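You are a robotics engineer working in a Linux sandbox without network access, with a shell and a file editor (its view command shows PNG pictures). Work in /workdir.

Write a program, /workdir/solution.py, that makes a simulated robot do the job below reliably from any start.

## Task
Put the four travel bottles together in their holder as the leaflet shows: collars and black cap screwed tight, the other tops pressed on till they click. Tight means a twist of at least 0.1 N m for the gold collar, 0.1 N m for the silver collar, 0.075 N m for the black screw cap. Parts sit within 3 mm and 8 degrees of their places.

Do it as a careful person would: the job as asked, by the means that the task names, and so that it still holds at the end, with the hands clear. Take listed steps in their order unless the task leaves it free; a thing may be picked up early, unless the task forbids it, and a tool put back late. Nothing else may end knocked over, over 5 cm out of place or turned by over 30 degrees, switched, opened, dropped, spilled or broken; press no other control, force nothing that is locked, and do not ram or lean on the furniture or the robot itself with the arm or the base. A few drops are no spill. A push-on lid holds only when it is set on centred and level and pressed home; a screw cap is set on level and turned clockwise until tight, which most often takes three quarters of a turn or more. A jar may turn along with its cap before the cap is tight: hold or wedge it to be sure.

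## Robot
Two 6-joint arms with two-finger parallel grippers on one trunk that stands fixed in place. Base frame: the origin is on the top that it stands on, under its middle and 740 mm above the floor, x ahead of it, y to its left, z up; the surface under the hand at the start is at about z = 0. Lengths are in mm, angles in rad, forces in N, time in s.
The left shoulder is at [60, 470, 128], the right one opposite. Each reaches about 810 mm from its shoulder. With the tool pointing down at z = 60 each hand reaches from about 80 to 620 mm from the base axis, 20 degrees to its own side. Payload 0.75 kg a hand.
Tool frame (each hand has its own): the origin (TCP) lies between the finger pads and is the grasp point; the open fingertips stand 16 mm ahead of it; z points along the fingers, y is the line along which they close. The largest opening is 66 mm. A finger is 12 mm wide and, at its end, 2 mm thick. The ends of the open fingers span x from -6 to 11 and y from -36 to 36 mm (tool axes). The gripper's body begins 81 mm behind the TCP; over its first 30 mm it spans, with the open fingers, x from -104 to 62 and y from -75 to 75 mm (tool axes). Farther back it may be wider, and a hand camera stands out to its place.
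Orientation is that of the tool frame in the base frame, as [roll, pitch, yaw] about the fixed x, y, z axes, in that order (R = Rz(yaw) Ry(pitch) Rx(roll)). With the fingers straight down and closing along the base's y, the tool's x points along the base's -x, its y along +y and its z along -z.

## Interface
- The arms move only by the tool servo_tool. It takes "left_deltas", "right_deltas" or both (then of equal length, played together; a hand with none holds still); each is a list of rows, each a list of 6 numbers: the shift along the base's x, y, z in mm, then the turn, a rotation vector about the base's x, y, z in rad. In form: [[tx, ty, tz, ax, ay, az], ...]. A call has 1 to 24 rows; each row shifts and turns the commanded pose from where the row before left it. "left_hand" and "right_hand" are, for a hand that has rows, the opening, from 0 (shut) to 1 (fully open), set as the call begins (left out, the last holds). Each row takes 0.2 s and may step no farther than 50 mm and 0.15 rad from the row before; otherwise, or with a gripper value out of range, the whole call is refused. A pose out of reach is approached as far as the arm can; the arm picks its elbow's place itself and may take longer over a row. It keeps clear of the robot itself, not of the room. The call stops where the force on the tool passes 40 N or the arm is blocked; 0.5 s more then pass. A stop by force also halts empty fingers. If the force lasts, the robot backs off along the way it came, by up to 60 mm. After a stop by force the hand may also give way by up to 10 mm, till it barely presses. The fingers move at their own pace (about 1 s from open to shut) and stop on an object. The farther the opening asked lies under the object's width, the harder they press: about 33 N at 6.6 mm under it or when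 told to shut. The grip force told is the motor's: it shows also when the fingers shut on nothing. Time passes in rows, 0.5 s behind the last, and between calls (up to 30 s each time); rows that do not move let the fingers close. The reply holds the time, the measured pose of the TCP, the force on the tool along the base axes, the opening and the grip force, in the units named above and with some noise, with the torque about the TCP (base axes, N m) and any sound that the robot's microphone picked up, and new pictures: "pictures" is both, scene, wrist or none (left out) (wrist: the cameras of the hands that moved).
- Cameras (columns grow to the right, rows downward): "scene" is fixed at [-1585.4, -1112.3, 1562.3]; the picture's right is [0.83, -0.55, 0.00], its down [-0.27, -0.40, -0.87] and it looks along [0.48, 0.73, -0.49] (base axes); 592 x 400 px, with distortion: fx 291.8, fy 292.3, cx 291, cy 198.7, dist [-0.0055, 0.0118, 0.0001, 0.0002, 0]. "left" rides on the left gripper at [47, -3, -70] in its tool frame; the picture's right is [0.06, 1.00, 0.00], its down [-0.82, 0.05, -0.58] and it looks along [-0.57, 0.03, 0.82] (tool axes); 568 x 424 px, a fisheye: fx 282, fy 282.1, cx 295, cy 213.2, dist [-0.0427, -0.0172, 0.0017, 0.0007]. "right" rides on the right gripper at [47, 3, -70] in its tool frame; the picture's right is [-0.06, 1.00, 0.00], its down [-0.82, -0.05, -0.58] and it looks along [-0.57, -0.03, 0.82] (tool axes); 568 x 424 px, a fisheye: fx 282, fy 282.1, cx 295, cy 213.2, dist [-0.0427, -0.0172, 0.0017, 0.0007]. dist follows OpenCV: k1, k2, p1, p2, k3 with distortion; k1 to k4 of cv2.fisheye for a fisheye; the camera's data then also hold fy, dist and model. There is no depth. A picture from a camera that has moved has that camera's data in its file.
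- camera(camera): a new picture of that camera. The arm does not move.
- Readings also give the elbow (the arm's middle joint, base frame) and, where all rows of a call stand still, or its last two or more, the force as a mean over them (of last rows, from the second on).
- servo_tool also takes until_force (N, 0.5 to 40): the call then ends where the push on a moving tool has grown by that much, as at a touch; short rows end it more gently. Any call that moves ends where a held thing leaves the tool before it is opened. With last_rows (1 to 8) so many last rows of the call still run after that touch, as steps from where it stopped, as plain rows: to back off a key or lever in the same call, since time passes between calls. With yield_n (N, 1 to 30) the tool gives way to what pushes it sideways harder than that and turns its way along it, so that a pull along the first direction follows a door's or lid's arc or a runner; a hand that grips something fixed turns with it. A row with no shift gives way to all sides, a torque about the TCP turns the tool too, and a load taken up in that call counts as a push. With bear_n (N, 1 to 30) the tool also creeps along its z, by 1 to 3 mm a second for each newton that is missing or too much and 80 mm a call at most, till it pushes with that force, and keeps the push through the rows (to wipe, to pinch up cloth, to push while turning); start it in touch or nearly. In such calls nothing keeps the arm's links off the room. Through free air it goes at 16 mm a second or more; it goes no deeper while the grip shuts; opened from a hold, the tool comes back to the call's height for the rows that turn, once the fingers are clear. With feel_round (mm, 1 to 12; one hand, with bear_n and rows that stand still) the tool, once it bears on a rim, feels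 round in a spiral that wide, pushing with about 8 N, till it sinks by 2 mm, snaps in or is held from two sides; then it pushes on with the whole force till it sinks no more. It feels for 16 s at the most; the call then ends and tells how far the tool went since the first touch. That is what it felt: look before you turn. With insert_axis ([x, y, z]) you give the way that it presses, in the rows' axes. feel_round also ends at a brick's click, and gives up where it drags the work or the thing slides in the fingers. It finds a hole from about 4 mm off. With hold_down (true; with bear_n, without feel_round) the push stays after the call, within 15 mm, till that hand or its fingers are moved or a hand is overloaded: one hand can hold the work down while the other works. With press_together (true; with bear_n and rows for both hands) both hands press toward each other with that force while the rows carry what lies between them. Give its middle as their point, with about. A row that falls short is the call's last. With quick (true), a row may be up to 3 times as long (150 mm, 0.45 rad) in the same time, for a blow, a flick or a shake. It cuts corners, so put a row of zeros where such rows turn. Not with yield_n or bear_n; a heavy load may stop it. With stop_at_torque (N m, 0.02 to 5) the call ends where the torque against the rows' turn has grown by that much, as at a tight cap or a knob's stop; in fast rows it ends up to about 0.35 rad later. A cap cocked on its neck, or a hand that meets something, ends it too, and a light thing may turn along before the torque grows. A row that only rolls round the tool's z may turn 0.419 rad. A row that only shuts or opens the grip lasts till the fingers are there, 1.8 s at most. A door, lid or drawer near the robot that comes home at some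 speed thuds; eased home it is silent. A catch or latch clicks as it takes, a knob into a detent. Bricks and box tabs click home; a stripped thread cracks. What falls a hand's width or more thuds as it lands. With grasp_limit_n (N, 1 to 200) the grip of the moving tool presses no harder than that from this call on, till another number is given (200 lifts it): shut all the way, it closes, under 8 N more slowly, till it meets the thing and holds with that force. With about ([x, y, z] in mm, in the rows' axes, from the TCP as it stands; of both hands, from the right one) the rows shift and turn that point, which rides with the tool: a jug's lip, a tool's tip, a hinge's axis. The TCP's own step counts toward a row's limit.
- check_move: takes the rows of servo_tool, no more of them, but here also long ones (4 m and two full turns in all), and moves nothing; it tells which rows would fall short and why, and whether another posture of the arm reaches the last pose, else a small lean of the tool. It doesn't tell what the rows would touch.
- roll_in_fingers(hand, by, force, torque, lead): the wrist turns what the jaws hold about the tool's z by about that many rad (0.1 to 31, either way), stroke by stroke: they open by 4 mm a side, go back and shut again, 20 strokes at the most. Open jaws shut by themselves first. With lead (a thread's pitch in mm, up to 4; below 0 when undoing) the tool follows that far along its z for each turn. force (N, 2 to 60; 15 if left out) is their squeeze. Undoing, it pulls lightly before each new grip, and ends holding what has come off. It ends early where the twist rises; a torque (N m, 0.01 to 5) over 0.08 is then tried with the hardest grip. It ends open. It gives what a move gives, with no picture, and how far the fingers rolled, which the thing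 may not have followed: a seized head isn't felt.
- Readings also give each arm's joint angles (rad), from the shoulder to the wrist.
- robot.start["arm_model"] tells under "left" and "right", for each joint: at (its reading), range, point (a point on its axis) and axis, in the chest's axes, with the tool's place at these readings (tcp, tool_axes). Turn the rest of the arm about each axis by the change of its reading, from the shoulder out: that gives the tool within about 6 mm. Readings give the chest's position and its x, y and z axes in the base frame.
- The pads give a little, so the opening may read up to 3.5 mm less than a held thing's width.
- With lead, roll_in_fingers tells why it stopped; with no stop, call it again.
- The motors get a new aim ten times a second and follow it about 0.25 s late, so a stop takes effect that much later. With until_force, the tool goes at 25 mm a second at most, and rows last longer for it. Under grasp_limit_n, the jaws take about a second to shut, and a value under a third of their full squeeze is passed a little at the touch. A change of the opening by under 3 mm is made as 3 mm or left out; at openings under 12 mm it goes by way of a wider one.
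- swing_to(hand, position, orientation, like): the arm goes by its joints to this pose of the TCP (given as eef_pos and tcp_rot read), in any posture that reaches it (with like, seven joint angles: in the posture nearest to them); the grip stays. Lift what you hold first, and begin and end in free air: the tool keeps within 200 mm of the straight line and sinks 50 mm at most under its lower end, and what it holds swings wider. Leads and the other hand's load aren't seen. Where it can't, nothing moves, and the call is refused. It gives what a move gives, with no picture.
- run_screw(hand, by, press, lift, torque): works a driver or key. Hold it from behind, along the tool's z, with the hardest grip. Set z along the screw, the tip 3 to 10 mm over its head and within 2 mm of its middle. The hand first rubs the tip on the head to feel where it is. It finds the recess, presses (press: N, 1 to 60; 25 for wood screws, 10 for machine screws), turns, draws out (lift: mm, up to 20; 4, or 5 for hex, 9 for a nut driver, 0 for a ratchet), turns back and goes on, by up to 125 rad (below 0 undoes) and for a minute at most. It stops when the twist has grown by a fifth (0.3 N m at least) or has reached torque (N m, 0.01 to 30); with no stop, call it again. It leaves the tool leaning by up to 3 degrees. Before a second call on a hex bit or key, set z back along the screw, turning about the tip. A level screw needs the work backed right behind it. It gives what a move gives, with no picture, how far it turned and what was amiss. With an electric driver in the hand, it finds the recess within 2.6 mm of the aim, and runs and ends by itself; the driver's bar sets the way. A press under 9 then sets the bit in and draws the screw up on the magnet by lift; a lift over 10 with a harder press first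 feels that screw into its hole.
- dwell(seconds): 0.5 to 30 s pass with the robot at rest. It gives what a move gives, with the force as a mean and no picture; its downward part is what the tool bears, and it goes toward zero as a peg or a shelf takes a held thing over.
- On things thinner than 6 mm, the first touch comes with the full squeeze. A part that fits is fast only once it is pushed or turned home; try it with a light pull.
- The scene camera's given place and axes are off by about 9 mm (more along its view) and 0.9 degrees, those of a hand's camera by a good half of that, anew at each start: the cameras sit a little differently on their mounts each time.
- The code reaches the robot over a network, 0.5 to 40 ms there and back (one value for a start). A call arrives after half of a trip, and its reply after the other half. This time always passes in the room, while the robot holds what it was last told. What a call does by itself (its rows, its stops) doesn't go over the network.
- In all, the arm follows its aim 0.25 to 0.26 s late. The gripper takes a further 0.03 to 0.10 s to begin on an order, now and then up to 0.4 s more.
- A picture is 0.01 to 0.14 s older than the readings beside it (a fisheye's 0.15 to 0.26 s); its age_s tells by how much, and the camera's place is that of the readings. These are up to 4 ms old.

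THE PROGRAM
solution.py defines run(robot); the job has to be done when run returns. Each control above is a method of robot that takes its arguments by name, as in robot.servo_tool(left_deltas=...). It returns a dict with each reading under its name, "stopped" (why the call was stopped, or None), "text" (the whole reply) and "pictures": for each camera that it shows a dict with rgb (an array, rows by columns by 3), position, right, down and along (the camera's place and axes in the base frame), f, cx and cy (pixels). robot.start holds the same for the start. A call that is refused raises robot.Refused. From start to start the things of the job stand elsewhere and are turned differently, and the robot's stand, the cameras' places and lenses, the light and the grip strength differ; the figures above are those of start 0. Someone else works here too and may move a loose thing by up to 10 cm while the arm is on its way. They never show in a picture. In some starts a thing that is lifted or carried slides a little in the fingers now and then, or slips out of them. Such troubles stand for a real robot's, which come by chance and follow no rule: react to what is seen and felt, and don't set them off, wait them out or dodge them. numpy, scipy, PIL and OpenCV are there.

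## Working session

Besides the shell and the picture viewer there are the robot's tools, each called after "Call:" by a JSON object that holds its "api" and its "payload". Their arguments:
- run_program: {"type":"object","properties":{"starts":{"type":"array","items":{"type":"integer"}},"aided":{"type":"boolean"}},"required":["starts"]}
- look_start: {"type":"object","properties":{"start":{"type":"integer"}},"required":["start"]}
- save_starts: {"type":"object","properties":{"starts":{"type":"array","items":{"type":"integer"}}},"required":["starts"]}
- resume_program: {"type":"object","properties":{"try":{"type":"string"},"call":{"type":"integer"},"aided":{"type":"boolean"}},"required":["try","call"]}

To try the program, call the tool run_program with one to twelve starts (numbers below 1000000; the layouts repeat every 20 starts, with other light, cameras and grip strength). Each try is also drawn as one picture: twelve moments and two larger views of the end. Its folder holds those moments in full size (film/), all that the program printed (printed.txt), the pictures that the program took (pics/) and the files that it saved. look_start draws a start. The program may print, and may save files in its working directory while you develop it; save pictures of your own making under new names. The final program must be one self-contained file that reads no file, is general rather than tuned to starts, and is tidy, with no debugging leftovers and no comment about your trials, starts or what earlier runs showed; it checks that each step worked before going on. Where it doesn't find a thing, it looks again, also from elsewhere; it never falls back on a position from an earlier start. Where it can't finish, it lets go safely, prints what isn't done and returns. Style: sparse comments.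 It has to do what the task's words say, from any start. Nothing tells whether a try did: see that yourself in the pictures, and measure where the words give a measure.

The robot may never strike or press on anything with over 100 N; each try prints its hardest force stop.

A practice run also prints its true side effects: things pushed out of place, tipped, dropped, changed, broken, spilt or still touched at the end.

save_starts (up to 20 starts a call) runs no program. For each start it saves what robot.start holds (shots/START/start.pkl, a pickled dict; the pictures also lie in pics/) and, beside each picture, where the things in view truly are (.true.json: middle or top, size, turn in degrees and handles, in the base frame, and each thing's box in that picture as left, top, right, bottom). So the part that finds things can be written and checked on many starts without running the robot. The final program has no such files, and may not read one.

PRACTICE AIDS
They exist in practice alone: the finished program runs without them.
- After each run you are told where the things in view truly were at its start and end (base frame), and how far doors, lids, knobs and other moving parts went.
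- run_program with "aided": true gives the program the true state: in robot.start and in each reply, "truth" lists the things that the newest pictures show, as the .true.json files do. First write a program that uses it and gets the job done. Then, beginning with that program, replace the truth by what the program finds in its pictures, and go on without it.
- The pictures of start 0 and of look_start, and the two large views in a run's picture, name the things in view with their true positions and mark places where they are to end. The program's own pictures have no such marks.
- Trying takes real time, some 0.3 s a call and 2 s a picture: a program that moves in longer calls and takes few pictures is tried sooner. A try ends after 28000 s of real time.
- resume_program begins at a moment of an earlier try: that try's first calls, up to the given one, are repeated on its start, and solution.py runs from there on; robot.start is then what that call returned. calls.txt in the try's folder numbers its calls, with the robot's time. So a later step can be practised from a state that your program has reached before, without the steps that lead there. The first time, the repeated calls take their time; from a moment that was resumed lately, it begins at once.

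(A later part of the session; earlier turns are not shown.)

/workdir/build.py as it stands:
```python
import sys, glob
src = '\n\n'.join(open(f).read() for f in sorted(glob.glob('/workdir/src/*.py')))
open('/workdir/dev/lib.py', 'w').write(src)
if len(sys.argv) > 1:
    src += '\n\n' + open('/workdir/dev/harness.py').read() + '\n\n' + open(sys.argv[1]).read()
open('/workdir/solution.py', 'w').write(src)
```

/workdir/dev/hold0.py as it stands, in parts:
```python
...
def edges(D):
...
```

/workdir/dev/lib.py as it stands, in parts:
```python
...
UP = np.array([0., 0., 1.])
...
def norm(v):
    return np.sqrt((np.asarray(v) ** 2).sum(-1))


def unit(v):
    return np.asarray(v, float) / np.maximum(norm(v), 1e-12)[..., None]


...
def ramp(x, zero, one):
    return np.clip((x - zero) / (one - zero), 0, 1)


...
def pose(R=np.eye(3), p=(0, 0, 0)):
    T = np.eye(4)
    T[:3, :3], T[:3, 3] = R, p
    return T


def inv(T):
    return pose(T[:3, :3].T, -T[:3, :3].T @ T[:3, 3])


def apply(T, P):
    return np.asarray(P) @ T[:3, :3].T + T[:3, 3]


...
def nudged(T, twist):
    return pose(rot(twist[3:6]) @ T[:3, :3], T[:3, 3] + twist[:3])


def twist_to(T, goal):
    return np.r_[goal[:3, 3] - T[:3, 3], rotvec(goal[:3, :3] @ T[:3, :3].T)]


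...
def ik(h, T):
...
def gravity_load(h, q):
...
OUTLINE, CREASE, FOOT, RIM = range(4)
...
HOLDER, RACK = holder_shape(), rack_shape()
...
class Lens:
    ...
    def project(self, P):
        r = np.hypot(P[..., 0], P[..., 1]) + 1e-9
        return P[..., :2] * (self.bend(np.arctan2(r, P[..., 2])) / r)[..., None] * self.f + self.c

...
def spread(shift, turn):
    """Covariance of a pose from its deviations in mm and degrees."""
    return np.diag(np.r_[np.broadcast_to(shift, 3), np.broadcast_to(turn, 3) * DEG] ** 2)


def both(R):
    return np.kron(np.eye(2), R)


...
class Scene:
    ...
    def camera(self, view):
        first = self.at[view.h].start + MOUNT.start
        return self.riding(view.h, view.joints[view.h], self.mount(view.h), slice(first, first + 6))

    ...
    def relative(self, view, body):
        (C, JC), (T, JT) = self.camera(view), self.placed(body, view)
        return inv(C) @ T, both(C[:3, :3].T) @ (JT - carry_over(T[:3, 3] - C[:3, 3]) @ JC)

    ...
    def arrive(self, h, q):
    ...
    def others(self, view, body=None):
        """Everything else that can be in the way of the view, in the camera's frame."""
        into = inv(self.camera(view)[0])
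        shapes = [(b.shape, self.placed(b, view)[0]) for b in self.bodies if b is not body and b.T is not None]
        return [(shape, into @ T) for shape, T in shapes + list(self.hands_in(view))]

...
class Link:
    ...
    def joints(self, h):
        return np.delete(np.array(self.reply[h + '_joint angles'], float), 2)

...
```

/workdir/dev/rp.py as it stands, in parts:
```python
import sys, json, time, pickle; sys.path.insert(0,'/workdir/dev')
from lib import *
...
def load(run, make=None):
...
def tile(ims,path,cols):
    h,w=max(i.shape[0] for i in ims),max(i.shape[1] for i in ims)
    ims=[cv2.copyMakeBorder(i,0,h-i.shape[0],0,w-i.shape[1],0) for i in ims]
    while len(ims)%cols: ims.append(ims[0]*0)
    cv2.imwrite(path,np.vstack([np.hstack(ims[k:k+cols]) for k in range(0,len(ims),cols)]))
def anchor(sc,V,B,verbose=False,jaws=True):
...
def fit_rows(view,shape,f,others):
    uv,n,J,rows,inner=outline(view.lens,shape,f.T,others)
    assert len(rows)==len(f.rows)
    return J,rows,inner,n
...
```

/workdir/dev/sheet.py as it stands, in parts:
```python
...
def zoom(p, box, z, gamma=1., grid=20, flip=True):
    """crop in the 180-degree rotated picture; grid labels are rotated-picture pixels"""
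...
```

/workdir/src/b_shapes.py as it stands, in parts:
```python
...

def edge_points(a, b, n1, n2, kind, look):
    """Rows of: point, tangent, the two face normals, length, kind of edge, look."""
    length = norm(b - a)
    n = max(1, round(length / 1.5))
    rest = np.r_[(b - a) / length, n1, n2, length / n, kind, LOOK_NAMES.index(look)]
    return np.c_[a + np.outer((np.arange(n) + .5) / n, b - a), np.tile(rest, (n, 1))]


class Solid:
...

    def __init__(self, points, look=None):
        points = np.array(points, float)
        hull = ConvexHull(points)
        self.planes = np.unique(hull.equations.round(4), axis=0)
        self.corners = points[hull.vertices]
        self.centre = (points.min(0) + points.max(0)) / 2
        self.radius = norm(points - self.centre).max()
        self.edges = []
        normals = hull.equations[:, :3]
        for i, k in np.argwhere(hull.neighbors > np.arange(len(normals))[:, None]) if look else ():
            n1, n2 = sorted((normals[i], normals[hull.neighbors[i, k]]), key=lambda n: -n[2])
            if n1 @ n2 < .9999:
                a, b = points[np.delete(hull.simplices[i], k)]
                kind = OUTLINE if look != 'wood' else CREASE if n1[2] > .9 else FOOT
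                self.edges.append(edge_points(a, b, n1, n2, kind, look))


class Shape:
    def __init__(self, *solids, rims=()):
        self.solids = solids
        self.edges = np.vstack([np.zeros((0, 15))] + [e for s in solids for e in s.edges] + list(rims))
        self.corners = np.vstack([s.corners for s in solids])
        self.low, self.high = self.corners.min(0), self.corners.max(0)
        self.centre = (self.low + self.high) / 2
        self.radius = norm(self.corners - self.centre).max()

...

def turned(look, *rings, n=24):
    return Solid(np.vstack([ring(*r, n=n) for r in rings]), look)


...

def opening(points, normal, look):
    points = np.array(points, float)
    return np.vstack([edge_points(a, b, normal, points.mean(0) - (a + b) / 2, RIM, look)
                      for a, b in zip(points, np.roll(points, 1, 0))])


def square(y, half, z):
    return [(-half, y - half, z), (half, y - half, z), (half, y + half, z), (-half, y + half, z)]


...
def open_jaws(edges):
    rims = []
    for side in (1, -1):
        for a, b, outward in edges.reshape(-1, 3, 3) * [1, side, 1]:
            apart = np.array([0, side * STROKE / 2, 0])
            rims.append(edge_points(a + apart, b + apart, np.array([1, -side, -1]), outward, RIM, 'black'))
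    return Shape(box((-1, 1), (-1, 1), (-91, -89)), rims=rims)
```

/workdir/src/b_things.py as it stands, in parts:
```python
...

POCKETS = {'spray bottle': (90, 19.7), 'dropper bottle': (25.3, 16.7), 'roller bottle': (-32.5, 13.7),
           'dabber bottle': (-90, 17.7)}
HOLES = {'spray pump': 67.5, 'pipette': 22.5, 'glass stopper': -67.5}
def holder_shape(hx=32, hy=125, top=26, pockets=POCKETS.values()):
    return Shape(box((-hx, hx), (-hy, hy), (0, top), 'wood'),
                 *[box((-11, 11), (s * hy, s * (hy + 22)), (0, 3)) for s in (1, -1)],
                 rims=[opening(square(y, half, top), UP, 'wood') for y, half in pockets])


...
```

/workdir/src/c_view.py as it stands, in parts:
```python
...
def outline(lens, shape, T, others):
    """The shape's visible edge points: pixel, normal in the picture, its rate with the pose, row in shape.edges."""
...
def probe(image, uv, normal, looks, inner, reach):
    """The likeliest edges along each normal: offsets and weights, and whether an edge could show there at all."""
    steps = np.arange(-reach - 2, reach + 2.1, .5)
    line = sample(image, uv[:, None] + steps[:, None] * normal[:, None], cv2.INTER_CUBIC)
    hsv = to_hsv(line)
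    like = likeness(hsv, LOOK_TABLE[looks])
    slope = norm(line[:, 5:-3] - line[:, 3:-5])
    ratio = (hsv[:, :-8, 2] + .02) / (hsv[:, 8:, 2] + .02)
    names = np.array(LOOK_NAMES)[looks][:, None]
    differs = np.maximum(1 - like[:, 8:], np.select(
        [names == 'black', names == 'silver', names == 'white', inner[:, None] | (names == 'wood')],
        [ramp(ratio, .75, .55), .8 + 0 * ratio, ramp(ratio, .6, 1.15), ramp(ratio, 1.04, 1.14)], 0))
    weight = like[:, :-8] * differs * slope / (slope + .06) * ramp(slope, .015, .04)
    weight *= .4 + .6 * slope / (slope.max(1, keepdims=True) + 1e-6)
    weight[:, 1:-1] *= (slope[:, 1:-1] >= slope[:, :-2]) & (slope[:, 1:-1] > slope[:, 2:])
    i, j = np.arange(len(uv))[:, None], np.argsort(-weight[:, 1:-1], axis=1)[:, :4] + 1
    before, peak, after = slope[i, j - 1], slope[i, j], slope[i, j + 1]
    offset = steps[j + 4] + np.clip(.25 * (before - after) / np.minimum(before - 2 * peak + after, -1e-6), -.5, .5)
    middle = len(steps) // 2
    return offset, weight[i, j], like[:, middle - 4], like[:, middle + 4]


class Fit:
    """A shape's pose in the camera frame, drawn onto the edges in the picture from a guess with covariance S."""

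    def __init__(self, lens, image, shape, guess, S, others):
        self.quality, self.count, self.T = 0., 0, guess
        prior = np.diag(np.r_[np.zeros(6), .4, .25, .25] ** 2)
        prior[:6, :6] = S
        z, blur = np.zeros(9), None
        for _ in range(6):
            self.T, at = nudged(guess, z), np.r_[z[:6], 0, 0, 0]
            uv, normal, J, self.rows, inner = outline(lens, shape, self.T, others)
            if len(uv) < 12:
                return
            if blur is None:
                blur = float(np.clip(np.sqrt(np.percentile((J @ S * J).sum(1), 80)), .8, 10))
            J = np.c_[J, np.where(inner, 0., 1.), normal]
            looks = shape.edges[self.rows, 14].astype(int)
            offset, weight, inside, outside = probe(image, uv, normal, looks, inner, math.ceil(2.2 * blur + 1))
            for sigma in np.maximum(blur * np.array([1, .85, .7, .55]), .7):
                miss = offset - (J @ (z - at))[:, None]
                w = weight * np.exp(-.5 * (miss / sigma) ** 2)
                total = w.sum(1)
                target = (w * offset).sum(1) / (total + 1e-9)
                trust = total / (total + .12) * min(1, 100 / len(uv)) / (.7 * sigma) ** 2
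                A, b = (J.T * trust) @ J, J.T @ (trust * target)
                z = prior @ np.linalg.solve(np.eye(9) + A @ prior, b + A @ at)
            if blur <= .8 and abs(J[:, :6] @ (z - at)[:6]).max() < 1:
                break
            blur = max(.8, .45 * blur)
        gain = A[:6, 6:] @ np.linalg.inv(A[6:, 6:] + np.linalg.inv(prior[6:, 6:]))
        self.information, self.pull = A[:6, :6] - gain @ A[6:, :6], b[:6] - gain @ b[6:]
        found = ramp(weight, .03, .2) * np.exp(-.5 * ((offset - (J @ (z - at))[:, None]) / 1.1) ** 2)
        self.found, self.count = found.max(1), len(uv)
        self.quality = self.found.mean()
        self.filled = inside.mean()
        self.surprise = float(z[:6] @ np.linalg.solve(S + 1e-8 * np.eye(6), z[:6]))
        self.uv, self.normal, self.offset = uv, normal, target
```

```bash
cd /workdir/dev; cat > /tmp/a.py <<'E'
import sys; sys.path.insert(0,'/workdir/dev')
from rp import *
D=[]
for run in ['004_start0','004_start2','004_start7']+[f'007_start{i}' for i in range(10)]:
    sc,V,B,tr=load(run); F=anchor(sc,V,B)
    for v,b,f in F:
        if f.count<150 or f.quality<.75 or v.openings[v.h]<60: continue
        J,rows,inner,n=fit_rows(v,HOLDER,f,sc.others(v,b))if 0 else (None,)*4
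        T,H=sc.relative(v,b)
        E=HOLDER.edges[f.rows]; P=apply(f.T,E[:,:3]); 
        D.append(dict(run=run,h=v.h,idx=v.idx,lens=v.lens,T=f.T,E=E,uv=f.uv+f.normal*f.offset[:,None],n=f.normal,w=f.found,C=sc.camera(v)[0],B=b.T))
pickle.dump(D,open('/tmp/hd.pkl','wb')); print(len(D))
E
python /tmp/a.py; cat > /tmp/b.py <<'E'
import sys; sys.path.insert(0,'/workdir/dev')
from rp import *
D=pickle.load(open('/tmp/hd.pkl','rb'))
cams=sorted({(d['run'][-6:],d['h']) for d in D})
names='hx hy top y0 y1 y2 y3 a0 a1 a2 a3 footx footy farrim nearrim crease_sil'.split(); n=len(names); N=n+4*len(cams)
def basis(d):
    E=d['E']; P=E[:,:3]; eye=inv(d['T'])[:3,3]; Bm=np.zeros((len(E),3,n)); k=E[:,13]; rim=k==RIM; alongy=abs(E[:,4])>.9; alongx=abs(E[:,3])>.9; vert=abs(E[:,5])>.9
    Bm[:,0,0]=~rim*(alongy|vert)*np.sign(P[:,0]); Bm[:,1,1]=~rim*(alongx|vert)*np.sign(P[:,1]); Bm[:,2,2]=P[:,2]>25
    ys=np.array([90,25.3,-32.5,-90]); pk=abs(P[:,1:2]-ys).argmin(1); inw=unit(E[:,9:12])
    for i in range(4): Bm[:,1,3+i]=rim*(pk==i); Bm[:,:,7+i]=-inw*(rim*(pk==i))[:,None]
    Bm[:,0,11]=(k==FOOT)*alongy*np.sign(P[:,0]); Bm[:,1,12]=(k==FOOT)*alongx*np.sign(P[:,1])
    facing=(unit(eye-P)*inw).sum(1)
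    Bm[:,:,13]=inw*(rim*np.maximum(facing,0))[:,None]; Bm[:,:,14]=inw*(rim*np.maximum(-facing,0))[:,None]
    Bm[:,:,15]=inw*((k==CREASE)*(facing>0))[:,None]
    return Bm
for d in D: d['Bm']=basis(d)
def proj(d,T,x):
    c=n+4*cams.index((d['run'][-6:],d['h'])); L=d['lens']; P=apply(T,d['E'][:,:3]+d['Bm']@x[:n]); u=L.project(P)-L.c; r2=(norm(u)/282)**2
    return ((u*(1+x[c]/100+x[c+3]/100*r2)[:,None]+L.c+x[c+1:c+3]-d['uv'])*d['n']).sum(1),c
def solve(sig):
  x=np.zeros(N); Ts=[d['T'] for d in D]
  for it in range(4):
    A=np.diag(1/sig**2); b=-A@x; keep=[]; R=[]
    for d,T in zip(D,Ts):
        r,c=proj(d,T,x); idx=list(range(n))+list(range(c,c+4)); G=np.stack([(proj(d,T,x+1e-3*np.eye(N)[i])[0]-r)*1e3 for i in idx]+[(proj(d,nudged(T,1e-4*e),x)[0]-r)*1e4 for e in np.eye(6)],1)
        w=d['w']*(d['w']>.2)/(1+(r/.6)**2)/.3**2*.3; Ak=(G.T*w)@G; bk=-G.T@(w*r); m=len(idx)
        W=np.linalg.inv(spread(3,.5)); Ak[m:,m:]+=W; bk[m:]+=W@twist_to(T,inv(d['C'])@d['B'])
        K=Ak[:m,m:]@np.linalg.inv(Ak[m:,m:]); A[np.ix_(idx,idx)]+=Ak[:m,:m]-K@Ak[m:,:m]; b[idx]+=bk[:m]-K@bk[m:]; keep.append((Ak,bk,idx,m)); R+=list(r[d['w']>.2])
    s=np.linalg.solve(A,b); x+=s
    Ts=[nudged(T,np.linalg.solve(Ak[m:,m:],bk[m:]-Ak[m:,:m]@s[idx])) for T,(Ak,bk,idx,m) in zip(Ts,keep)]
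  print('rms',np.std(R),dict(zip(names,x[:n].round(2).tolist()))); return x
sig=np.r_[[2.]*n,[1e-4]*(N-n)]; sig[1]=1e-3; solve(sig)
sig[n:]=np.tile([1,3,3,1],len(cams)); x=solve(sig)
for c,y in zip(cams,x[n:].reshape(-1,4)): print(c,y)
E
python /tmp/b.py
```

```text
347
rms 0.5535171658954081 {'hx': 0.07, 'hy': 0.0, 'top': 0.21, 'y0': -0.04, 'y1': -0.18, 'y2': -0.3, 'y3': -0.06, 'a0': -0.02, 'a1': 0.06, 'a2': -0.03, 'a3': 0.11, 'footx': -0.04, 'footy': -0.0, 'farrim': 0.28, 'nearrim': -0.2, 'crease_sil': 0.22}
rms 0.5527334188538531 {'hx': 0.07, 'hy': 0.0, 'top': -0.01, 'y0': -0.06, 'y1': -0.18, 'y2': -0.3, 'y3': -0.06, 'a0': -0.02, 'a1': 0.06, 'a2': -0.03, 'a3': 0.11, 'footx': 0.08, 'footy': 0.12, 'farrim': 0.24, 'nearrim': -0.17, 'crease_sil': 0.2}
('start0', 'left') [ 0.08  0.07  0.32 -0.13]
('start0', 'right') [ 0.17 -0.44 -0.31 -0.34]
('start1', 'left') [ 0.67  1.14  1.15 -0.09]
('start1', 'right') [ 0.59 -0.97  1.   -0.16]
('start2', 'left') [ 0.74  0.09  1.11 -0.17]
('start2', 'right') [ 0.28 -0.15  0.49  0.04]
('start3', 'left') [ 0.66  0.41  0.91 -0.33]
('start3', 'right') [ 0.64  0.07  0.9  -0.47]
('start4', 'left') [0.4  1.03 1.   0.08]
('start4', 'right') [ 0.47 -0.55  0.43 -0.08]
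('start5', 'left') [ 0.48  0.79  0.5  -0.19]
('start5', 'right') [ 0.6  -0.86  1.14 -0.22]
('start6', 'left') [0.11 0.32 0.87 0.46]
('start6', 'right') [ 0.64 -1.67  0.81  0.01]
('start7', 'left') [ 0.87  0.37  0.86 -0.44]
('start7', 'right') [ 0.44 -0.47 -0.19 -0.39]
('start8', 'left') [ 0.4   0.89  0.75 -0.12]
('start8', 'right') [ 0.68 -1.64  0.29 -0.28]
('start9', 'left') [ 0.64  1.17  0.64 -0.09]
('start9', 'right') [ 0.59 -1.19 -0.23 -0.22]
```

```bash
cd /workdir/dev; cat > /tmp/a.py <<'E'
import sys; sys.path.insert(0,'/workdir/dev')
from rp import *
for s in (0,):
  sc,V,B,tr=load(f'004_start{s}'); F=anchor(sc,V,B)
  for v,b,f in F:
        if v.h=='left': continue
        sc.arrive(v.h,v.joints[v.h]+9); T,H=sc.relative(v,b); C=sc.camera(v)[0]
        Tm=nudged(f.T,np.linalg.solve(f.information+np.linalg.inv(spread(3,.5)),f.pull)); d=twist_to(Tm,T)
        if v.idx<64 and (v.idx<45 or v.idx%4==0): print(v.idx,both(C[:3,:3])@d*[1,1,1,57,57,57],'%.0f'%norm(T[:3,3]),v.joints[v.h],gravity_load(v.h,v.joints[v.h])[1:5])
E
python /tmp/a.py
```

```text
-1 [ 0.62 -0.79  1.05 -0.79 -0.37 -0.23] 372 [0.88 0.15 1.19 0.   1.82 0.87] [5.35 3.35 0.04 0.02]
1 [ 0.34  0.29 -1.03 -0.02 -0.11  0.2 ] 253 [ 1.65  0.16  1.9  -0.98  1.28  1.78] [ 5.11  3.03  0.44 -0.18]
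2 [-0.54 -0.08  0.51  0.2   0.13 -0.09] 312 [ 1.48  0.96  0.3  -0.5   2.1   1.22] [ 8.54  3.12  0.28 -0.08]
3 [-0.1   0.69  1.04  0.23  0.23  0.06] 300 [ 1.4   0.61  0.89 -0.27  1.92  1.55] [ 7.53  3.25  0.2  -0.15]
4 [ 1.33 -0.17 -2.32 -0.04  0.07 -0.12] 254 [ 1.35  0.31  1.51 -0.35  1.03  1.69] [6.36 3.48 0.22 0.15]
5 [ 0.77  2.15 -0.83  0.34  0.14  0.46] 304 [ 1.54  1.05  0.28 -0.76  1.95  1.75] [ 8.8   3.18  0.4  -0.03]
6 [ 0.01  0.55  1.03 -0.37 -0.22 -0.04] 321 [ 0.99  0.5   0.95 -0.06  2.19 -0.46] [ 6.94  3.15  0.01 -0.23]
7 [ 0.17  0.11 -1.17  0.17 -0.31 -0.03] 223 [0.88 0.33 1.49 0.42 1.42 0.22] [ 6.3   3.32 -0.22 -0.01]
8 [ 0.51 -0.26  1.04  0.33 -0.48  0.19] 203 [ 0.91  0.18  1.72  0.53  1.07 -0.59] [ 5.59  3.39 -0.26  0.1 ]
9 [-0.98 -2.42  1.3  -0.1   0.27 -0.08] 313 [ 0.3  -0.06  2.12  0.75  1.31 -1.45] [ 3.8   2.98 -0.37 -0.16]
10 [-0.41 -0.44 -0.69  0.07  0.44 -0.04] 273 [ 1.25 -0.33  2.31 -0.26  0.61  0.53] [2.68 3.48 0.1  0.33]
11 [ 0.3  -0.27  0.9   0.14 -0.17  0.12] 290 [ 1.4   0.22  1.57 -0.34  1.05  2.12] [5.88 3.49 0.21 0.13]
12 [ 0.39  0.88  0.09  0.35  0.04 -0.02] 284 [ 0.42  0.14  1.84  0.68  1.42 -1.42] [ 5.01  3.06 -0.37 -0.16]
13 [-0.78  0.38  1.52 -0.35  0.22  0.31] 284 [ 0.89  0.67  0.76  0.29  2.19 -0.2 ] [ 7.66  3.16 -0.16 -0.21]
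14 [ 0.63 -0.33 -0.5  -0.16 -1.28  0.16] 292 [ 1.24  0.94  0.28 -0.02  2.12  1.78] [ 8.44  3.08  0.06 -0.13]
15 [ 0.15  1.2   0.26 -0.05  0.2  -0.14] 253 [ 1.45  0.28  1.62 -0.52  0.98  1.55] [6.11 3.42 0.27 0.11]
16 [ 0.43 -0.62 -1.69  0.13  0.14  0.1 ] 226 [ 1.22  0.26  1.54 -0.27  1.35  1.37] [5.97 3.34 0.2  0.  ]
17 [-0.54  1.06  0.03  0.03  0.24 -0.07] 250 [ 1.5   0.18  1.77 -0.65  1.11  1.95] [ 5.43  3.24  0.34 -0.02]
18 [-1.36 -0.07  0.29 -0.08  0.47  0.04] 258 [ 1.1  -0.21  2.18  0.06  0.7   0.72] [3.35 3.45 0.02 0.3 ]
19 [ 0.33 -0.53  0.34  0.07 -0.73  0.04] 322 [1.07 0.38 1.07 0.17 1.66 1.8 ] [ 6.61  3.4  -0.05  0.01]
20 [-0.09  1.05 -0.76  0.36 -0.24  0.12] 208 [ 0.84  0.    2.01  0.7   0.81 -0.84] [ 4.53  3.35 -0.26  0.13]
21 [ 1.02 -0.58 -0.48 -0.17 -1.05 -0.12] 275 [ 1.3   0.76  0.71 -0.15  1.82  2.08] [ 8.11  3.28  0.13 -0.11]
22 [ 0.78  0.02  0.66 -0.06 -0.96 -0.1 ] 292 [ 1.12 -0.16  1.96 -0.09  1.14  0.04] [3.72 3.51 0.04 0.18]
23 [ 0.07 -0.39 -0.04 -0.1   0.31 -0.11] 261 [ 1.42  0.68  0.93 -0.42  1.86  2.05] [ 7.76  3.21  0.27 -0.19]
24 [-0.21 -1.68  1.78 -0.25  0.04  0.16] 329 [ 0.44  0.1   1.73  0.43  1.53 -1.4 ] [ 4.91  3.2  -0.28 -0.12]
25 [-0.36  0.44 -0.06  0.09 -0.05  0.01] 263 [ 1.6   0.55  1.33 -0.89  1.44  2.06] [ 7.21  3.21  0.46 -0.14]
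26 [-0.44  0.37  1.51 -0.26  0.31  0.11] 264 [0.79 0.59 0.96 0.34 1.92 0.51] [ 7.44  3.27 -0.17 -0.14]
27 [ 0.29 -0.42 -0.56  0.13 -0.8   0.01] 191 [0.99 0.5  1.28 0.2  1.36 0.74] [ 7.18  3.39 -0.07  0.04]
28 [ 0.31 -0.42 -0.2   0.1  -1.16 -0.01] 191 [0.99 0.5  1.28 0.2  1.36 0.74] [ 7.18  3.39 -0.07  0.04]
29 [ 0.49  0.4  -1.92 -0.29 -0.17 -0.06] 191 [0.99 0.5  1.28 0.2  1.36 0.74] [ 7.18  3.39 -0.07  0.04]
30 [ 0.35  0.06 -2.25 -0.3  -0.5  -0.05] 192 [0.99 0.5  1.27 0.2  1.36 0.74] [ 7.18  3.39 -0.07  0.04]
31 [-0.01  0.03 -2.19 -0.4  -0.07 -0.03] 191 [0.98 0.5  1.27 0.2  1.36 0.74] [ 7.18  3.39 -0.07  0.04]
32 [ 0.06  0.09 -2.22 -0.34 -0.11 -0.03] 191 [0.98 0.5  1.27 0.2  1.36 0.74] [ 7.18  3.39 -0.07  0.04]
33 [ 0.07  0.08 -2.2  -0.35 -0.2  -0.05] 191 [0.98 0.5  1.27 0.2  1.36 0.74] [ 7.18  3.39 -0.07  0.04]
34 [ 0.08  0.09 -2.15 -0.37 -0.22 -0.04] 191 [0.98 0.5  1.27 0.2  1.36 0.74] [ 7.18  3.39 -0.07  0.04]
35 [ 0.23  0.14 -2.34 -0.34 -0.28  0.01] 191 [0.98 0.5  1.27 0.2  1.36 0.74] [ 7.18  3.39 -0.07  0.04]
36 [ 0.7   0.36 -1.81 -0.32 -0.28 -0.12] 190 [0.99 0.5  1.28 0.2  1.35 0.74] [ 7.18  3.39 -0.07  0.04]
37 [ 0.4   0.54 -1.98 -0.23 -0.47 -0.06] 190 [0.99 0.5  1.28 0.2  1.35 0.74] [ 7.17  3.39 -0.07  0.04]
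38 [ 0.41  0.54 -1.99 -0.23 -0.49 -0.07] 190 [0.99 0.5  1.28 0.2  1.35 0.74] [ 7.17  3.39 -0.07  0.04]
39 [ 0.42  0.48 -1.76 -0.12 -0.79 -0.04] 190 [0.99 0.5  1.28 0.2  1.35 0.74] [ 7.17  3.39 -0.07  0.04]
40 [ 0.18  0.36 -2.14 -0.39 -0.09 -0.06] 190 [0.99 0.5  1.28 0.2  1.35 0.74] [ 7.17  3.39 -0.07  0.04]
41 [-0.26  0.7  -1.95 -0.33 -0.29 -0.13] 191 [0.99 0.5  1.28 0.2  1.36 0.74] [ 7.17  3.39 -0.07  0.04]
42 [-0.01  0.85 -2.17 -0.25 -0.32 -0.03] 193 [0.99 0.5  1.27 0.2  1.36 0.75] [ 7.18  3.4  -0.07  0.04]
43 [ 0.14 -0.27 -0.95  0.16 -0.32 -0.02] 195 [0.99 0.5  1.26 0.2  1.36 0.75] [ 7.19  3.4  -0.07  0.05]
44 [ 0.17 -0.21 -1.04  0.15 -0.47 -0.03] 195 [0.99 0.5  1.26 0.2  1.36 0.75] [ 7.19  3.4  -0.07  0.05]
48 [ 0.33  0.32 -1.96 -0.27 -0.32 -0.11] 191 [0.99 0.5  1.28 0.2  1.35 0.75] [ 7.17  3.39 -0.07  0.04]
52 [ 0.34  0.36 -2.2  -0.29 -0.24 -0.13] 191 [0.99 0.5  1.28 0.2  1.36 0.75] [ 7.17  3.39 -0.07  0.04]
56 [ 0.31  0.22 -2.09 -0.33 -0.66 -0.12] 192 [0.99 0.5  1.28 0.2  1.36 0.75] [ 7.17  3.39 -0.07  0.04]
60 [ 0.59  0.64 -1.9  -0.27 -0.6  -0.11] 191 [0.99 0.5  1.28 0.2  1.35 0.75] [ 7.17  3.39 -0.07  0.04]
```

```bash
cd /workdir/dev; cat > /tmp/a.py <<'E'
import sys; sys.path.insert(0,'/workdir/dev')
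from rp import *
for s in (0,7):
  run=f'004_start{s}'; LG=pickle.load(open(f'/workdir/runs/{run}/log.pkl','rb'))['log']
  sc,V,B,tr=load(run); F=anchor(sc,V,B); q0=None
  for v,b,f in F:
        if v.h=='left' or not 27<=v.idx<(50 if s==0 else 34): continue
        sc.arrive(v.h,v.joints[v.h]+9); T,H=sc.relative(v,b); C=sc.camera(v)[0]
        Tm=nudged(f.T,np.linalg.solve(f.information+np.linalg.inv(spread(3,.3)),f.pull)); Ct=b.T@inv(Tm)
        tool=sc.tool(v.h,v.joints[v.h])[0]; d=twist_to(tool,Ct@inv(C)@tool); q=v.joints[v.h]
        if q0 is None: q0=q
        p,R=LG[v.idx]['cmd']['right']
        print(v.idx,LG[v.idx]['tag'],d*[1,1,1,57,57,57],'dq',((q-q0)*1e3).round(),'lead',((ik('right',pose(R,p))-q)*1e3).round(),'%.2f'%f.quality,f.count)
E
python /tmp/a.py
```

```text
27 base [-1.18 -0.68 -0.35  0.14 -0.76  0.01] dq [0. 0. 0. 0. 0. 0.] lead [ 130.  123. -286. -197.  174.  201.] 0.80 243
28 step0 [-1.59 -0.62  0.    0.1  -0.96 -0.01] dq [0. 0. 0. 0. 0. 0.] lead [ 128.  125. -290. -197.  176.  199.] 0.79 240
29 step0 [ 0.16  0.93 -2.12 -0.28 -0.21 -0.06] dq [0. 0. 0. 0. 2. 0.] lead [ 126.  127. -293. -197.  175.  198.] 0.86 241
30 step0 [-0.63  0.58 -2.39 -0.27 -0.55 -0.04] dq [ 0.  0. -2.  0.  4.  0.] lead [ 125.  129. -295. -197.  175.  196.] 0.88 243
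31 step0 [-0.3   0.76 -2.45 -0.38 -0.19 -0.03] dq [-2.  0. -2.  0.  4.  0.] lead [ 125.  131. -299. -197.  176.  194.] 0.87 241
32 step0 [-0.14  0.72 -2.46 -0.33 -0.12 -0.02] dq [-2.  0. -2.  0.  4.  0.] lead [ 127.  129. -295. -197.  175.  196.] 0.86 241
33 step0 [-0.21  0.74 -2.44 -0.35 -0.16 -0.05] dq [-2.  0. -2.  0.  4.  0.] lead [ 128.  127. -291. -197.  173.  198.] 0.86 241
34 step0 [-0.26  0.78 -2.4  -0.36 -0.19 -0.03] dq [-2.  0. -2.  0.  4.  0.] lead [ 130.  125. -288. -197.  172.  199.] 0.85 241
35 step0 [-0.44  0.76 -2.54 -0.32 -0.37  0.01] dq [-2.  0. -2.  0.  2.  2.] lead [ 132.  123. -284. -197.  172.  199.] 0.87 240
36 step0 [ 0.23  0.92 -2.01 -0.3  -0.31 -0.11] dq [ 0.  0.  2.  0. -3.  4.] lead [ 131.  121. -285. -197.  176.  199.] 0.84 241
37 step0 [-0.46  0.95 -2.09 -0.21 -0.49 -0.05] dq [ 0. -2.  5.  0. -3.  5.] lead [ 133.  121. -284. -197.  174.  200.] 0.88 240
38 step0 [-0.44  0.94 -2.09 -0.21 -0.48 -0.06] dq [ 0. -2.  5.  0. -3.  5.] lead [ 131.  123. -288. -197.  176.  198.] 0.88 239
39 step0 [-0.94  0.67 -1.74 -0.1  -0.73 -0.03] dq [ 0. -2.  5.  0. -3.  5.] lead [ 130.  125. -291. -197.  177.  196.] 0.88 242
40 step1 [-0.1   1.06 -2.41 -0.38 -0.2  -0.06] dq [ 0. -2.  5.  0. -2.  5.] lead [ 131.  129. -298. -197.  179.  197.] 0.88 239
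41 step1 [-0.74  1.3  -2.16 -0.32 -0.31 -0.13] dq [ 0. -2.  3. -2.  0.  5.] lead [ 131.  133. -304. -195.  180.  198.] 0.87 241
42 step1 [-0.48  1.31 -2.33 -0.24 -0.24 -0.03] dq [ 0. -2. -4. -2.  4.  7.] lead [ 132.  137. -304. -195.  179.  197.] 0.86 242
43 step1 [-0.53 -0.57 -0.77  0.15 -0.35 -0.02] dq [  2.  -2. -11.  -2.   5.   9.] lead [ 131.  141. -305. -195.  182.  195.] 0.80 244
44 step1 [-0.61 -0.48 -0.88  0.13 -0.39 -0.03] dq [  2.  -2. -11.  -2.   5.   9.] lead [ 130.  137. -297. -195.  178.  195.] 0.81 244
45 step1 [-0.42 -0.23 -1.15  0.06 -0.32 -0.03] dq [  2.  -2. -11.  -2.   5.   9.] lead [ 129.  133. -290. -195.  175.  194.] 0.81 244
46 step1 [-0.37  1.03 -2.23 -0.25 -0.46 -0.09] dq [  2.  -2. -11.  -2.   4.   9.] lead [ 129.  129. -282. -195.  173.  193.] 0.85 243
47 step1 [-0.19  0.92 -2.49 -0.32 -0.3  -0.1 ] dq [ 2. -2. -7. -2.  2.  9.] lead [ 128.  125. -279. -195.  172.  192.] 0.87 243
48 step1 [-0.15  0.79 -2.13 -0.26 -0.3  -0.11] dq [ 2. -2.  5. -2. -3.  9.] lead [ 127.  121. -284. -195.  174.  191.] 0.87 240
49 step1 [-0.23  0.78 -2.27 -0.28 -0.33 -0.12] dq [ 2. -2.  5. -2. -3.  9.] lead [ 126.  117. -277. -195.  171.  190.] 0.87 240
27 base [-0.37  0.85 -1.34 -0.09  0.07  0.07] dq [0. 0. 0. 0. 0. 0.] lead [ 130.  105. -268. -199.  163.  194.] 0.90 228
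28 step0 [-0.27  1.   -1.4  -0.14  0.11  0.06] dq [0. 0. 0. 0. 0. 0.] lead [ 128.  107. -272. -199.  165.  192.] 0.91 228
29 step0 [-0.27  0.96 -1.39 -0.12  0.12  0.07] dq [0. 0. 0. 0. 0. 0.] lead [ 126.  109. -275. -199.  166.  191.] 0.90 227
30 step0 [-0.36  0.95 -1.33 -0.13  0.06  0.06] dq [0. 0. 0. 0. 0. 0.] lead [ 125.  111. -279. -199.  168.  189.] 0.90 228
31 step0 [-0.24  0.99 -1.39 -0.14  0.14  0.06] dq [0. 0. 0. 0. 0. 0.] lead [ 123.  113. -283. -199.  169.  187.] 0.91 228
32 step0 [-0.26  1.07 -1.43 -0.16  0.12  0.06] dq [0. 0. 0. 0. 0. 0.] lead [ 125.  111. -279. -199.  168.  189.] 0.91 227
33 step0 [-0.34  0.87 -1.36 -0.09  0.07  0.07] dq [0. 0. 0. 0. 0. 0.] lead [ 126.  109. -275. -199.  166.  191.] 0.90 228
```

```bash
cd /workdir/dev; cat > /tmp/a.py <<'E'
import sys; sys.path.insert(0,'/workdir/dev')
from rp import *
sc,V,B,tr=load('004_start0'); F=anchor(sc,V,B)
ims=[]
for v,b,f in F:
    if v.idx in (28,31):
        box=(150,215,568,385); z=4
        im=zoom(dict(rgb=v.rgb),box,z,1.5,grid=0); uv=np.array([567,423])-f.uv
        for p,g in zip((uv-box[:2]+.5)*z-.5,f.found): cv2.circle(im,tuple((p*16).astype(int)),18,(0,160,0) if g>.4 else (0,0,255),-1,cv2.LINE_AA,4)
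        ims.append(im)
tile(ims,'/tmp/s1.png',1)
E
python /tmp/a.py
```

```text
(no output)
```

View /tmp/s1.png

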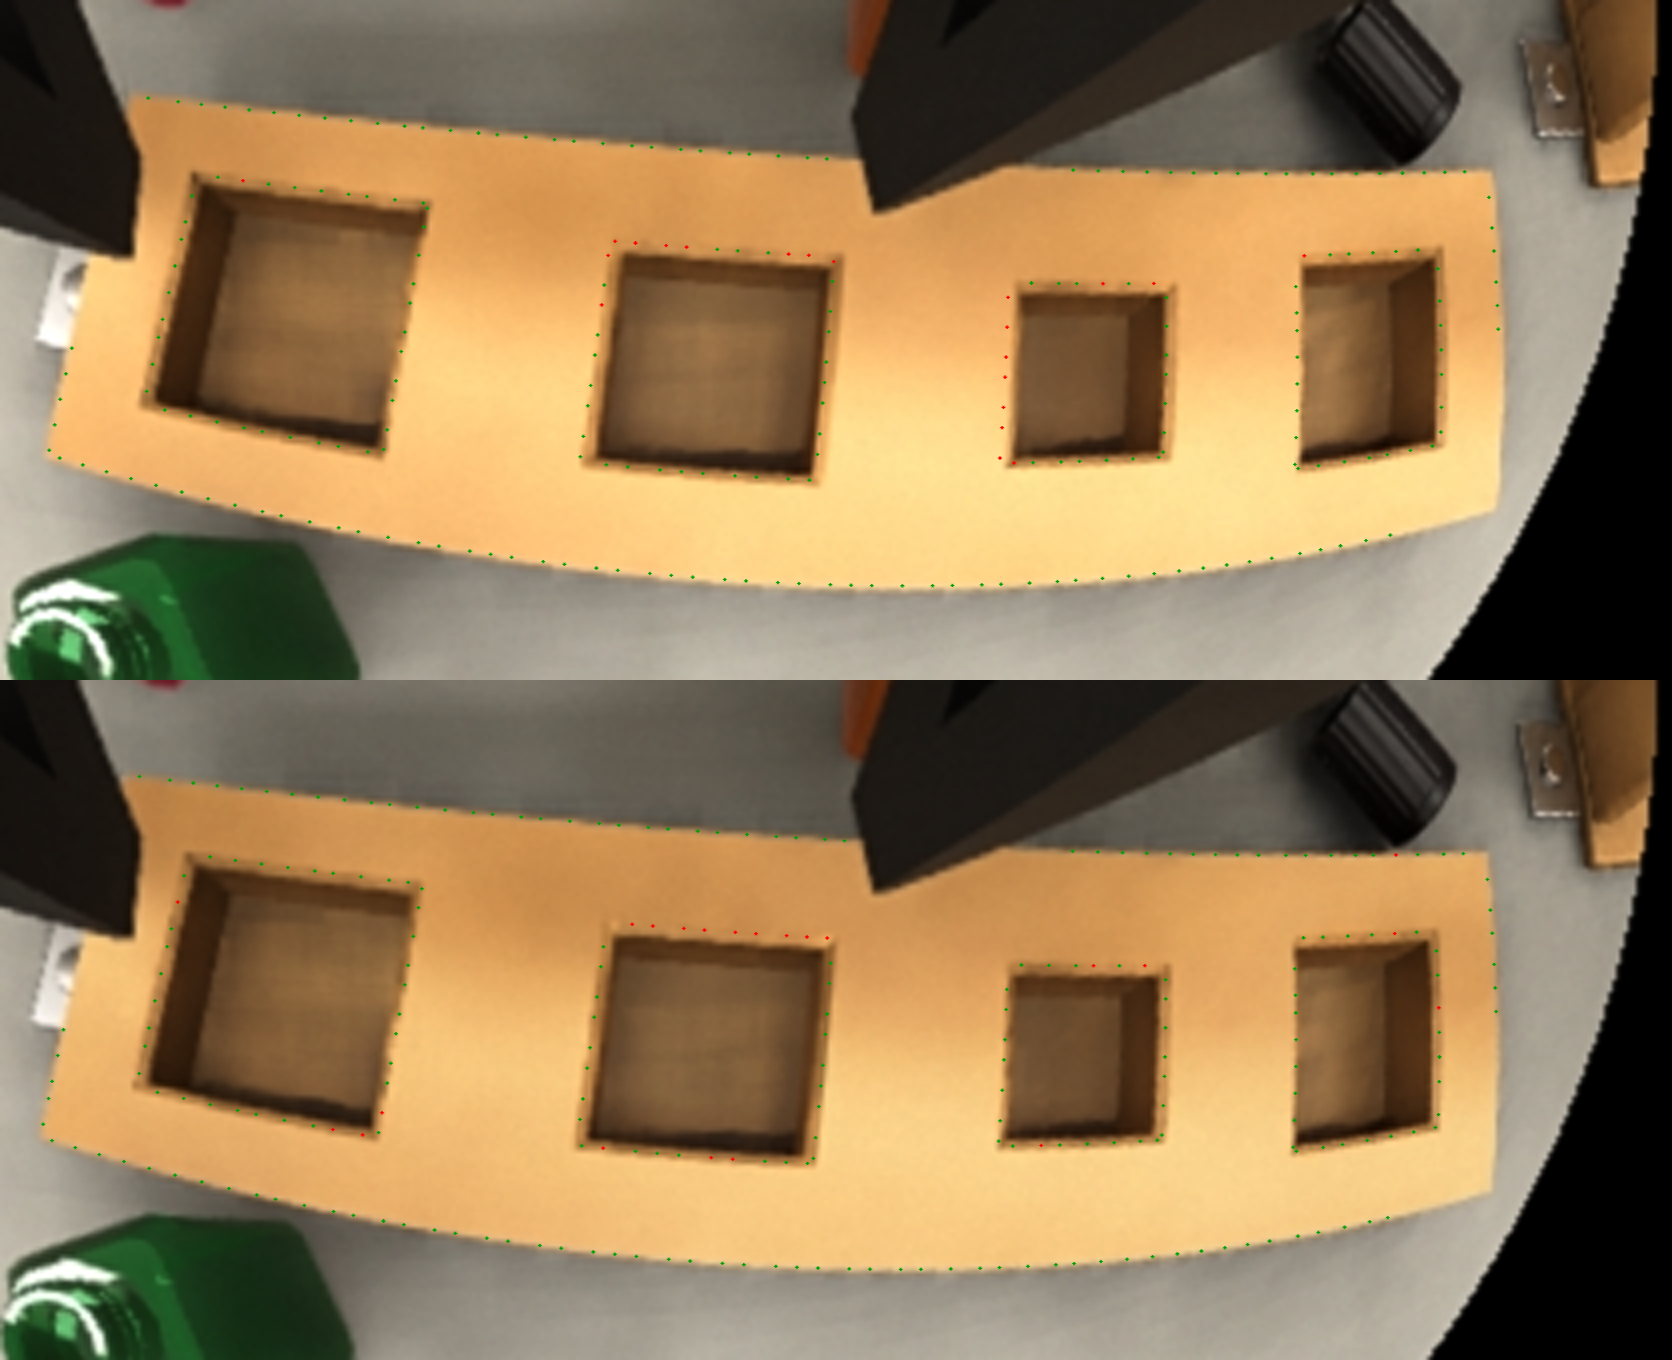

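```bash
cd /workdir; python - <<'E'
s=open('src/c_view.py').read()
a=s.index("class Fit:")
s=s[:a]+'''class Fit:
    """A shape's pose in the camera frame, drawn onto the edges in the picture from a guess with covariance S.

    Besides the pose it allows for blur that widens the outline, and for a small shift and stretch of the picture.
    """

    def __init__(self, lens, image, shape, guess, S, others):
        self.quality, self.count, self.T = 0., 0, guess
        prior = np.diag(np.r_[np.zeros(6), .35, .25, .25, .002] ** 2)
        prior[:6, :6] = S
        z, blur = np.zeros(10), None
        for _ in range(6):
            self.T, at = nudged(guess, z), np.r_[z[:6], np.zeros(4)]
            uv, normal, J, rows, inner = outline(lens, shape, self.T, others)
            if len(uv) < 12:
                return
            if blur is None:
                blur = float(np.clip(np.sqrt(np.percentile((J @ S * J).sum(1), 90)), 1.6, 10))
            slop = np.hypot(.45, shape.edges[rows, 15] * norm(J[:, :3]))
            J = np.c_[J, ~inner, normal, ((uv - lens.c) * normal).sum(1)]
            looks = shape.edges[rows, 14].astype(int)
            offset, weight, inside = probe(image, uv, normal, looks, inner, math.ceil(2 * blur + 2))
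            for sigma in np.hypot(np.outer([1, .8, .6, .45], blur), slop):
                miss = (offset - (J @ (z - at))[:, None]) / sigma[:, None]
                w = weight / (1 + miss ** 2 / 6) ** 3.5
                total = w.sum(1)
                target = (w * offset).sum(1) / (total + 1e-9)
                trust = total / (total + .1) * min(1, 100 / len(uv)) / sigma ** 2
                A, b = (J.T * trust) @ J, J.T @ (trust * target)
                z = prior @ np.linalg.solve(np.eye(10) + A @ prior, b + A @ at)
            if blur <= .8 and abs(J[:, :6] @ (z - at)[:6]).max() < .7:
                break
            blur = max(.8, .45 * blur)
        gain = A[:6, 6:] @ np.linalg.inv(A[6:, 6:] + np.linalg.inv(prior[6:, 6:]))
        self.information, self.pull = A[:6, :6] - gain @ A[6:, :6], b[:6] - gain @ b[6:]
        miss = (offset - (J @ (z - at))[:, None]) / np.hypot(slop, .9)[:, None]
        self.found, self.count = (ramp(weight, .03, .2) * np.exp(-.5 * miss ** 2)).max(1), len(uv)
        self.quality, self.filled = self.found.mean(), inside.mean()
        self.surprise = float(z[:6] @ np.linalg.solve(S + 1e-8 * np.eye(6), z[:6]))
        self.uv, self.normal, self.offset, self.rows = uv, normal, target, rows
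'''
s=s.replace('''    middle = len(steps) // 2
    return offset, weight[i, j], like[:, middle - 4], like[:, middle + 4]''','''    return offset, weight[i, j], like[:, len(steps) // 2 - 4]''').replace("offsets and weights, and whether an edge could show there at all.","offsets and weights, and how well the colour inside suits.")
open('src/c_view.py','w').write(s)
s=open('src/b_shapes.py').read()
s=s.replace("def edge_points(a, b, n1, n2, kind, look):","def edge_points(a, b, n1, n2, kind, look, slop):").replace("kind of edge, look.","kind of edge, look, and how far off it may lie.").replace("LOOK_NAMES.index(look)]","LOOK_NAMES.index(look), slop]")
s=s.replace("def __init__(self, points, look=None):","def __init__(self, points, look=None, slop=.1):").replace("edge_points(a, b, n1, n2, kind, look))","edge_points(a, b, n1, n2, kind, look, slop + .3 * (kind == FOOT)))").replace("np.zeros((0, 15))","np.zeros((0, 16))")
s=s.replace("def turned(look, *rings, n=24):","def turned(look, *rings, n=24, slop=.2):").replace("for r in rings]), look)","for r in rings]), look, slop)")
s=s.replace("def opening(points, normal, look):","def opening(points, normal, look, slop=.3):").replace("/ 2, RIM, look)","/ 2, RIM, look, slop)").replace("RIM, 'black'))","RIM, 'black', 0))")
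open('src/b_shapes.py','w').write(s)
s=open('src/b_things.py').read()
s=s.replace("opening(square(y, half, top), UP, 'wood')","opening(square(y, half, top - .5), UP, 'wood', .8)").replace("(25.3, 16.7)","(25, 16.6)").replace("(-32.5, 13.7)","(-33, 13.6)").replace("(90, 19.7)","(90, 19.6)").replace("(-90, 17.7)","(-90, 17.6)")
open('src/b_things.py','w').write(s)
E
python build.py; cd dev; cat > /tmp/a.py <<'E'
import sys; sys.path.insert(0,'/workdir/dev')
from rp import *
D=[]
for run in ['004_start0','004_start2','004_start7']+[f'007_start{i}' for i in range(10)]:
    sc,V,B,tr=load(run); F=anchor(sc,V,B); R=[]
    for v,b,f in F:
        if f.count<150 or f.quality<.7 or v.openings[v.h]<60 or run[2]=='4' and not (v.idx<28 or 74<v.idx<101): continue
        E=HOLDER.edges[f.rows]
        D.append(dict(run=run,h=v.h,idx=v.idx,lens=v.lens,T=f.T,E=E,uv=f.uv+f.normal*f.offset[:,None],n=f.normal,w=f.found,C=sc.camera(v)[0],B=b.T))
        sc.arrive(v.h,v.joints[v.h]+9); T,H=sc.relative(v,b); C=sc.camera(v)[0]
        Tm=nudged(f.T,np.linalg.solve(f.information+np.linalg.inv(spread(5,1)),f.pull)); R.append(both(C[:3,:3])@twist_to(Tm,T)*[1,1,1,57,57,57])
    print(run,len(R),np.std(R,0),np.mean(R,0),B['holder'].T[:2,3])
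pickle.dump(D,open('/tmp/hd.pkl','wb')); print(len(D))
E
python /tmp/a.py; sed -i "s/crease_sil'/crease_sil rimz'/; s/^    return Bm/    Bm[:,2,16]=rim\n    return Bm/; s/90,25.3,-32.5,-90/90,25,-33,-90/" /tmp/b.py; python /tmp/b.py | head -8
```

```text
004_start0 47 [0.93 1.28 0.88 0.2  0.26 0.33] [ 0.02  0.11  0.06  0.01 -0.04  0.02] [294.83 -76.78]
004_start2 48 [0.93 1.72 1.26 0.3  0.35 0.23] [ 0.18  0.18  0.06  0.01 -0.08  0.  ] [238.87  18.08]
004_start7 41 [0.65 0.79 1.21 0.28 0.27 0.21] [-0.09  0.12  0.12  0.05  0.06  0.04] [296.03 -29.69]
007_start0 11 [0.51 0.73 0.83 0.21 0.27 0.12] [-0.05 -0.13  0.26 -0.01  0.01  0.01] [292.28 -74.65]
007_start1 11 [0.71 0.68 0.91 0.27 0.33 0.14] [-0.2   0.22  0.46  0.09  0.1   0.04] [293.39  66.57]
007_start2 8 [0.21 1.25 0.91 0.21 0.13 0.08] [ 0.07  0.19  0.17  0.05  0.01 -0.01] [237.58  15.87]
007_start3 11 [0.3  0.56 0.61 0.25 0.22 0.09] [-0.07  0.24  0.25  0.09  0.01  0.01] [286.36  69.92]
007_start4 13 [0.48 1.03 1.01 0.21 0.27 0.11] [0.04 0.12 0.44 0.05 0.03 0.02] [291.04  72.59]
007_start5 13 [0.7  0.7  0.63 0.2  0.23 0.1 ] [-0.11  0.12  0.36  0.    0.01  0.01] [296.95 -29.44]
007_start6 8 [0.29 0.49 0.56 0.15 0.17 0.1 ] [ 0.01 -0.06  0.39  0.01  0.04  0.03] [243.55 -83.63]
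007_start7 11 [0.33 0.7  0.49 0.16 0.18 0.09] [-0.05  0.03  0.19  0.02  0.05  0.02] [296.2  -28.68]
007_start8 13 [0.61 0.86 0.64 0.13 0.22 0.08] [0.02 0.09 0.31 0.02 0.02 0.  ] [290.27 -29.39]
007_start9 11 [0.67 0.98 1.66 0.28 0.34 0.08] [-0.08  0.04 -0.27  0.04  0.05  0.04] [286.22  70.94]
246
rms 0.34159306083998775 {'hx': 0.12, 'hy': 0.0, 'top': 0.29, 'y0': -0.13, 'y1': -0.09, 'y2': 0.05, 'y3': 0.09, 'a0': -0.32, 'a1': -0.33, 'a2': -0.38, 'a3': -0.29, 'footx': -0.36, 'footy': -0.2, 'farrim': 1.79, 'nearrim': 0.09, 'crease_sil': -0.04, 'rimz': -0.21}
rms 0.340963464096967 {'hx': 0.12, 'hy': 0.0, 'top': 0.21, 'y0': -0.12, 'y1': -0.08, 'y2': 0.06, 'y3': 0.1, 'a0': -0.32, 'a1': -0.33, 'a2': -0.38, 'a3': -0.29, 'footx': -0.32, 'footy': -0.15, 'farrim': 1.82, 'nearrim': 0.06, 'crease_sil': -0.05, 'rimz': -0.19}
('start0', 'left') [ 0.01  0.25 -0.13 -0.11]
('start0', 'right') [ 0.25  0.13  0.14 -0.14]
('start1', 'left') [ 0.57  0.35  0.57 -0.24]
('start1', 'right') [ 0.33  0.15  0.24 -0.28]
('start2', 'left') [ 0.51  0.02  0.15 -0.2 ]
('start2', 'right') [ 0.05  0.33 -0.44 -0.1 ]
```

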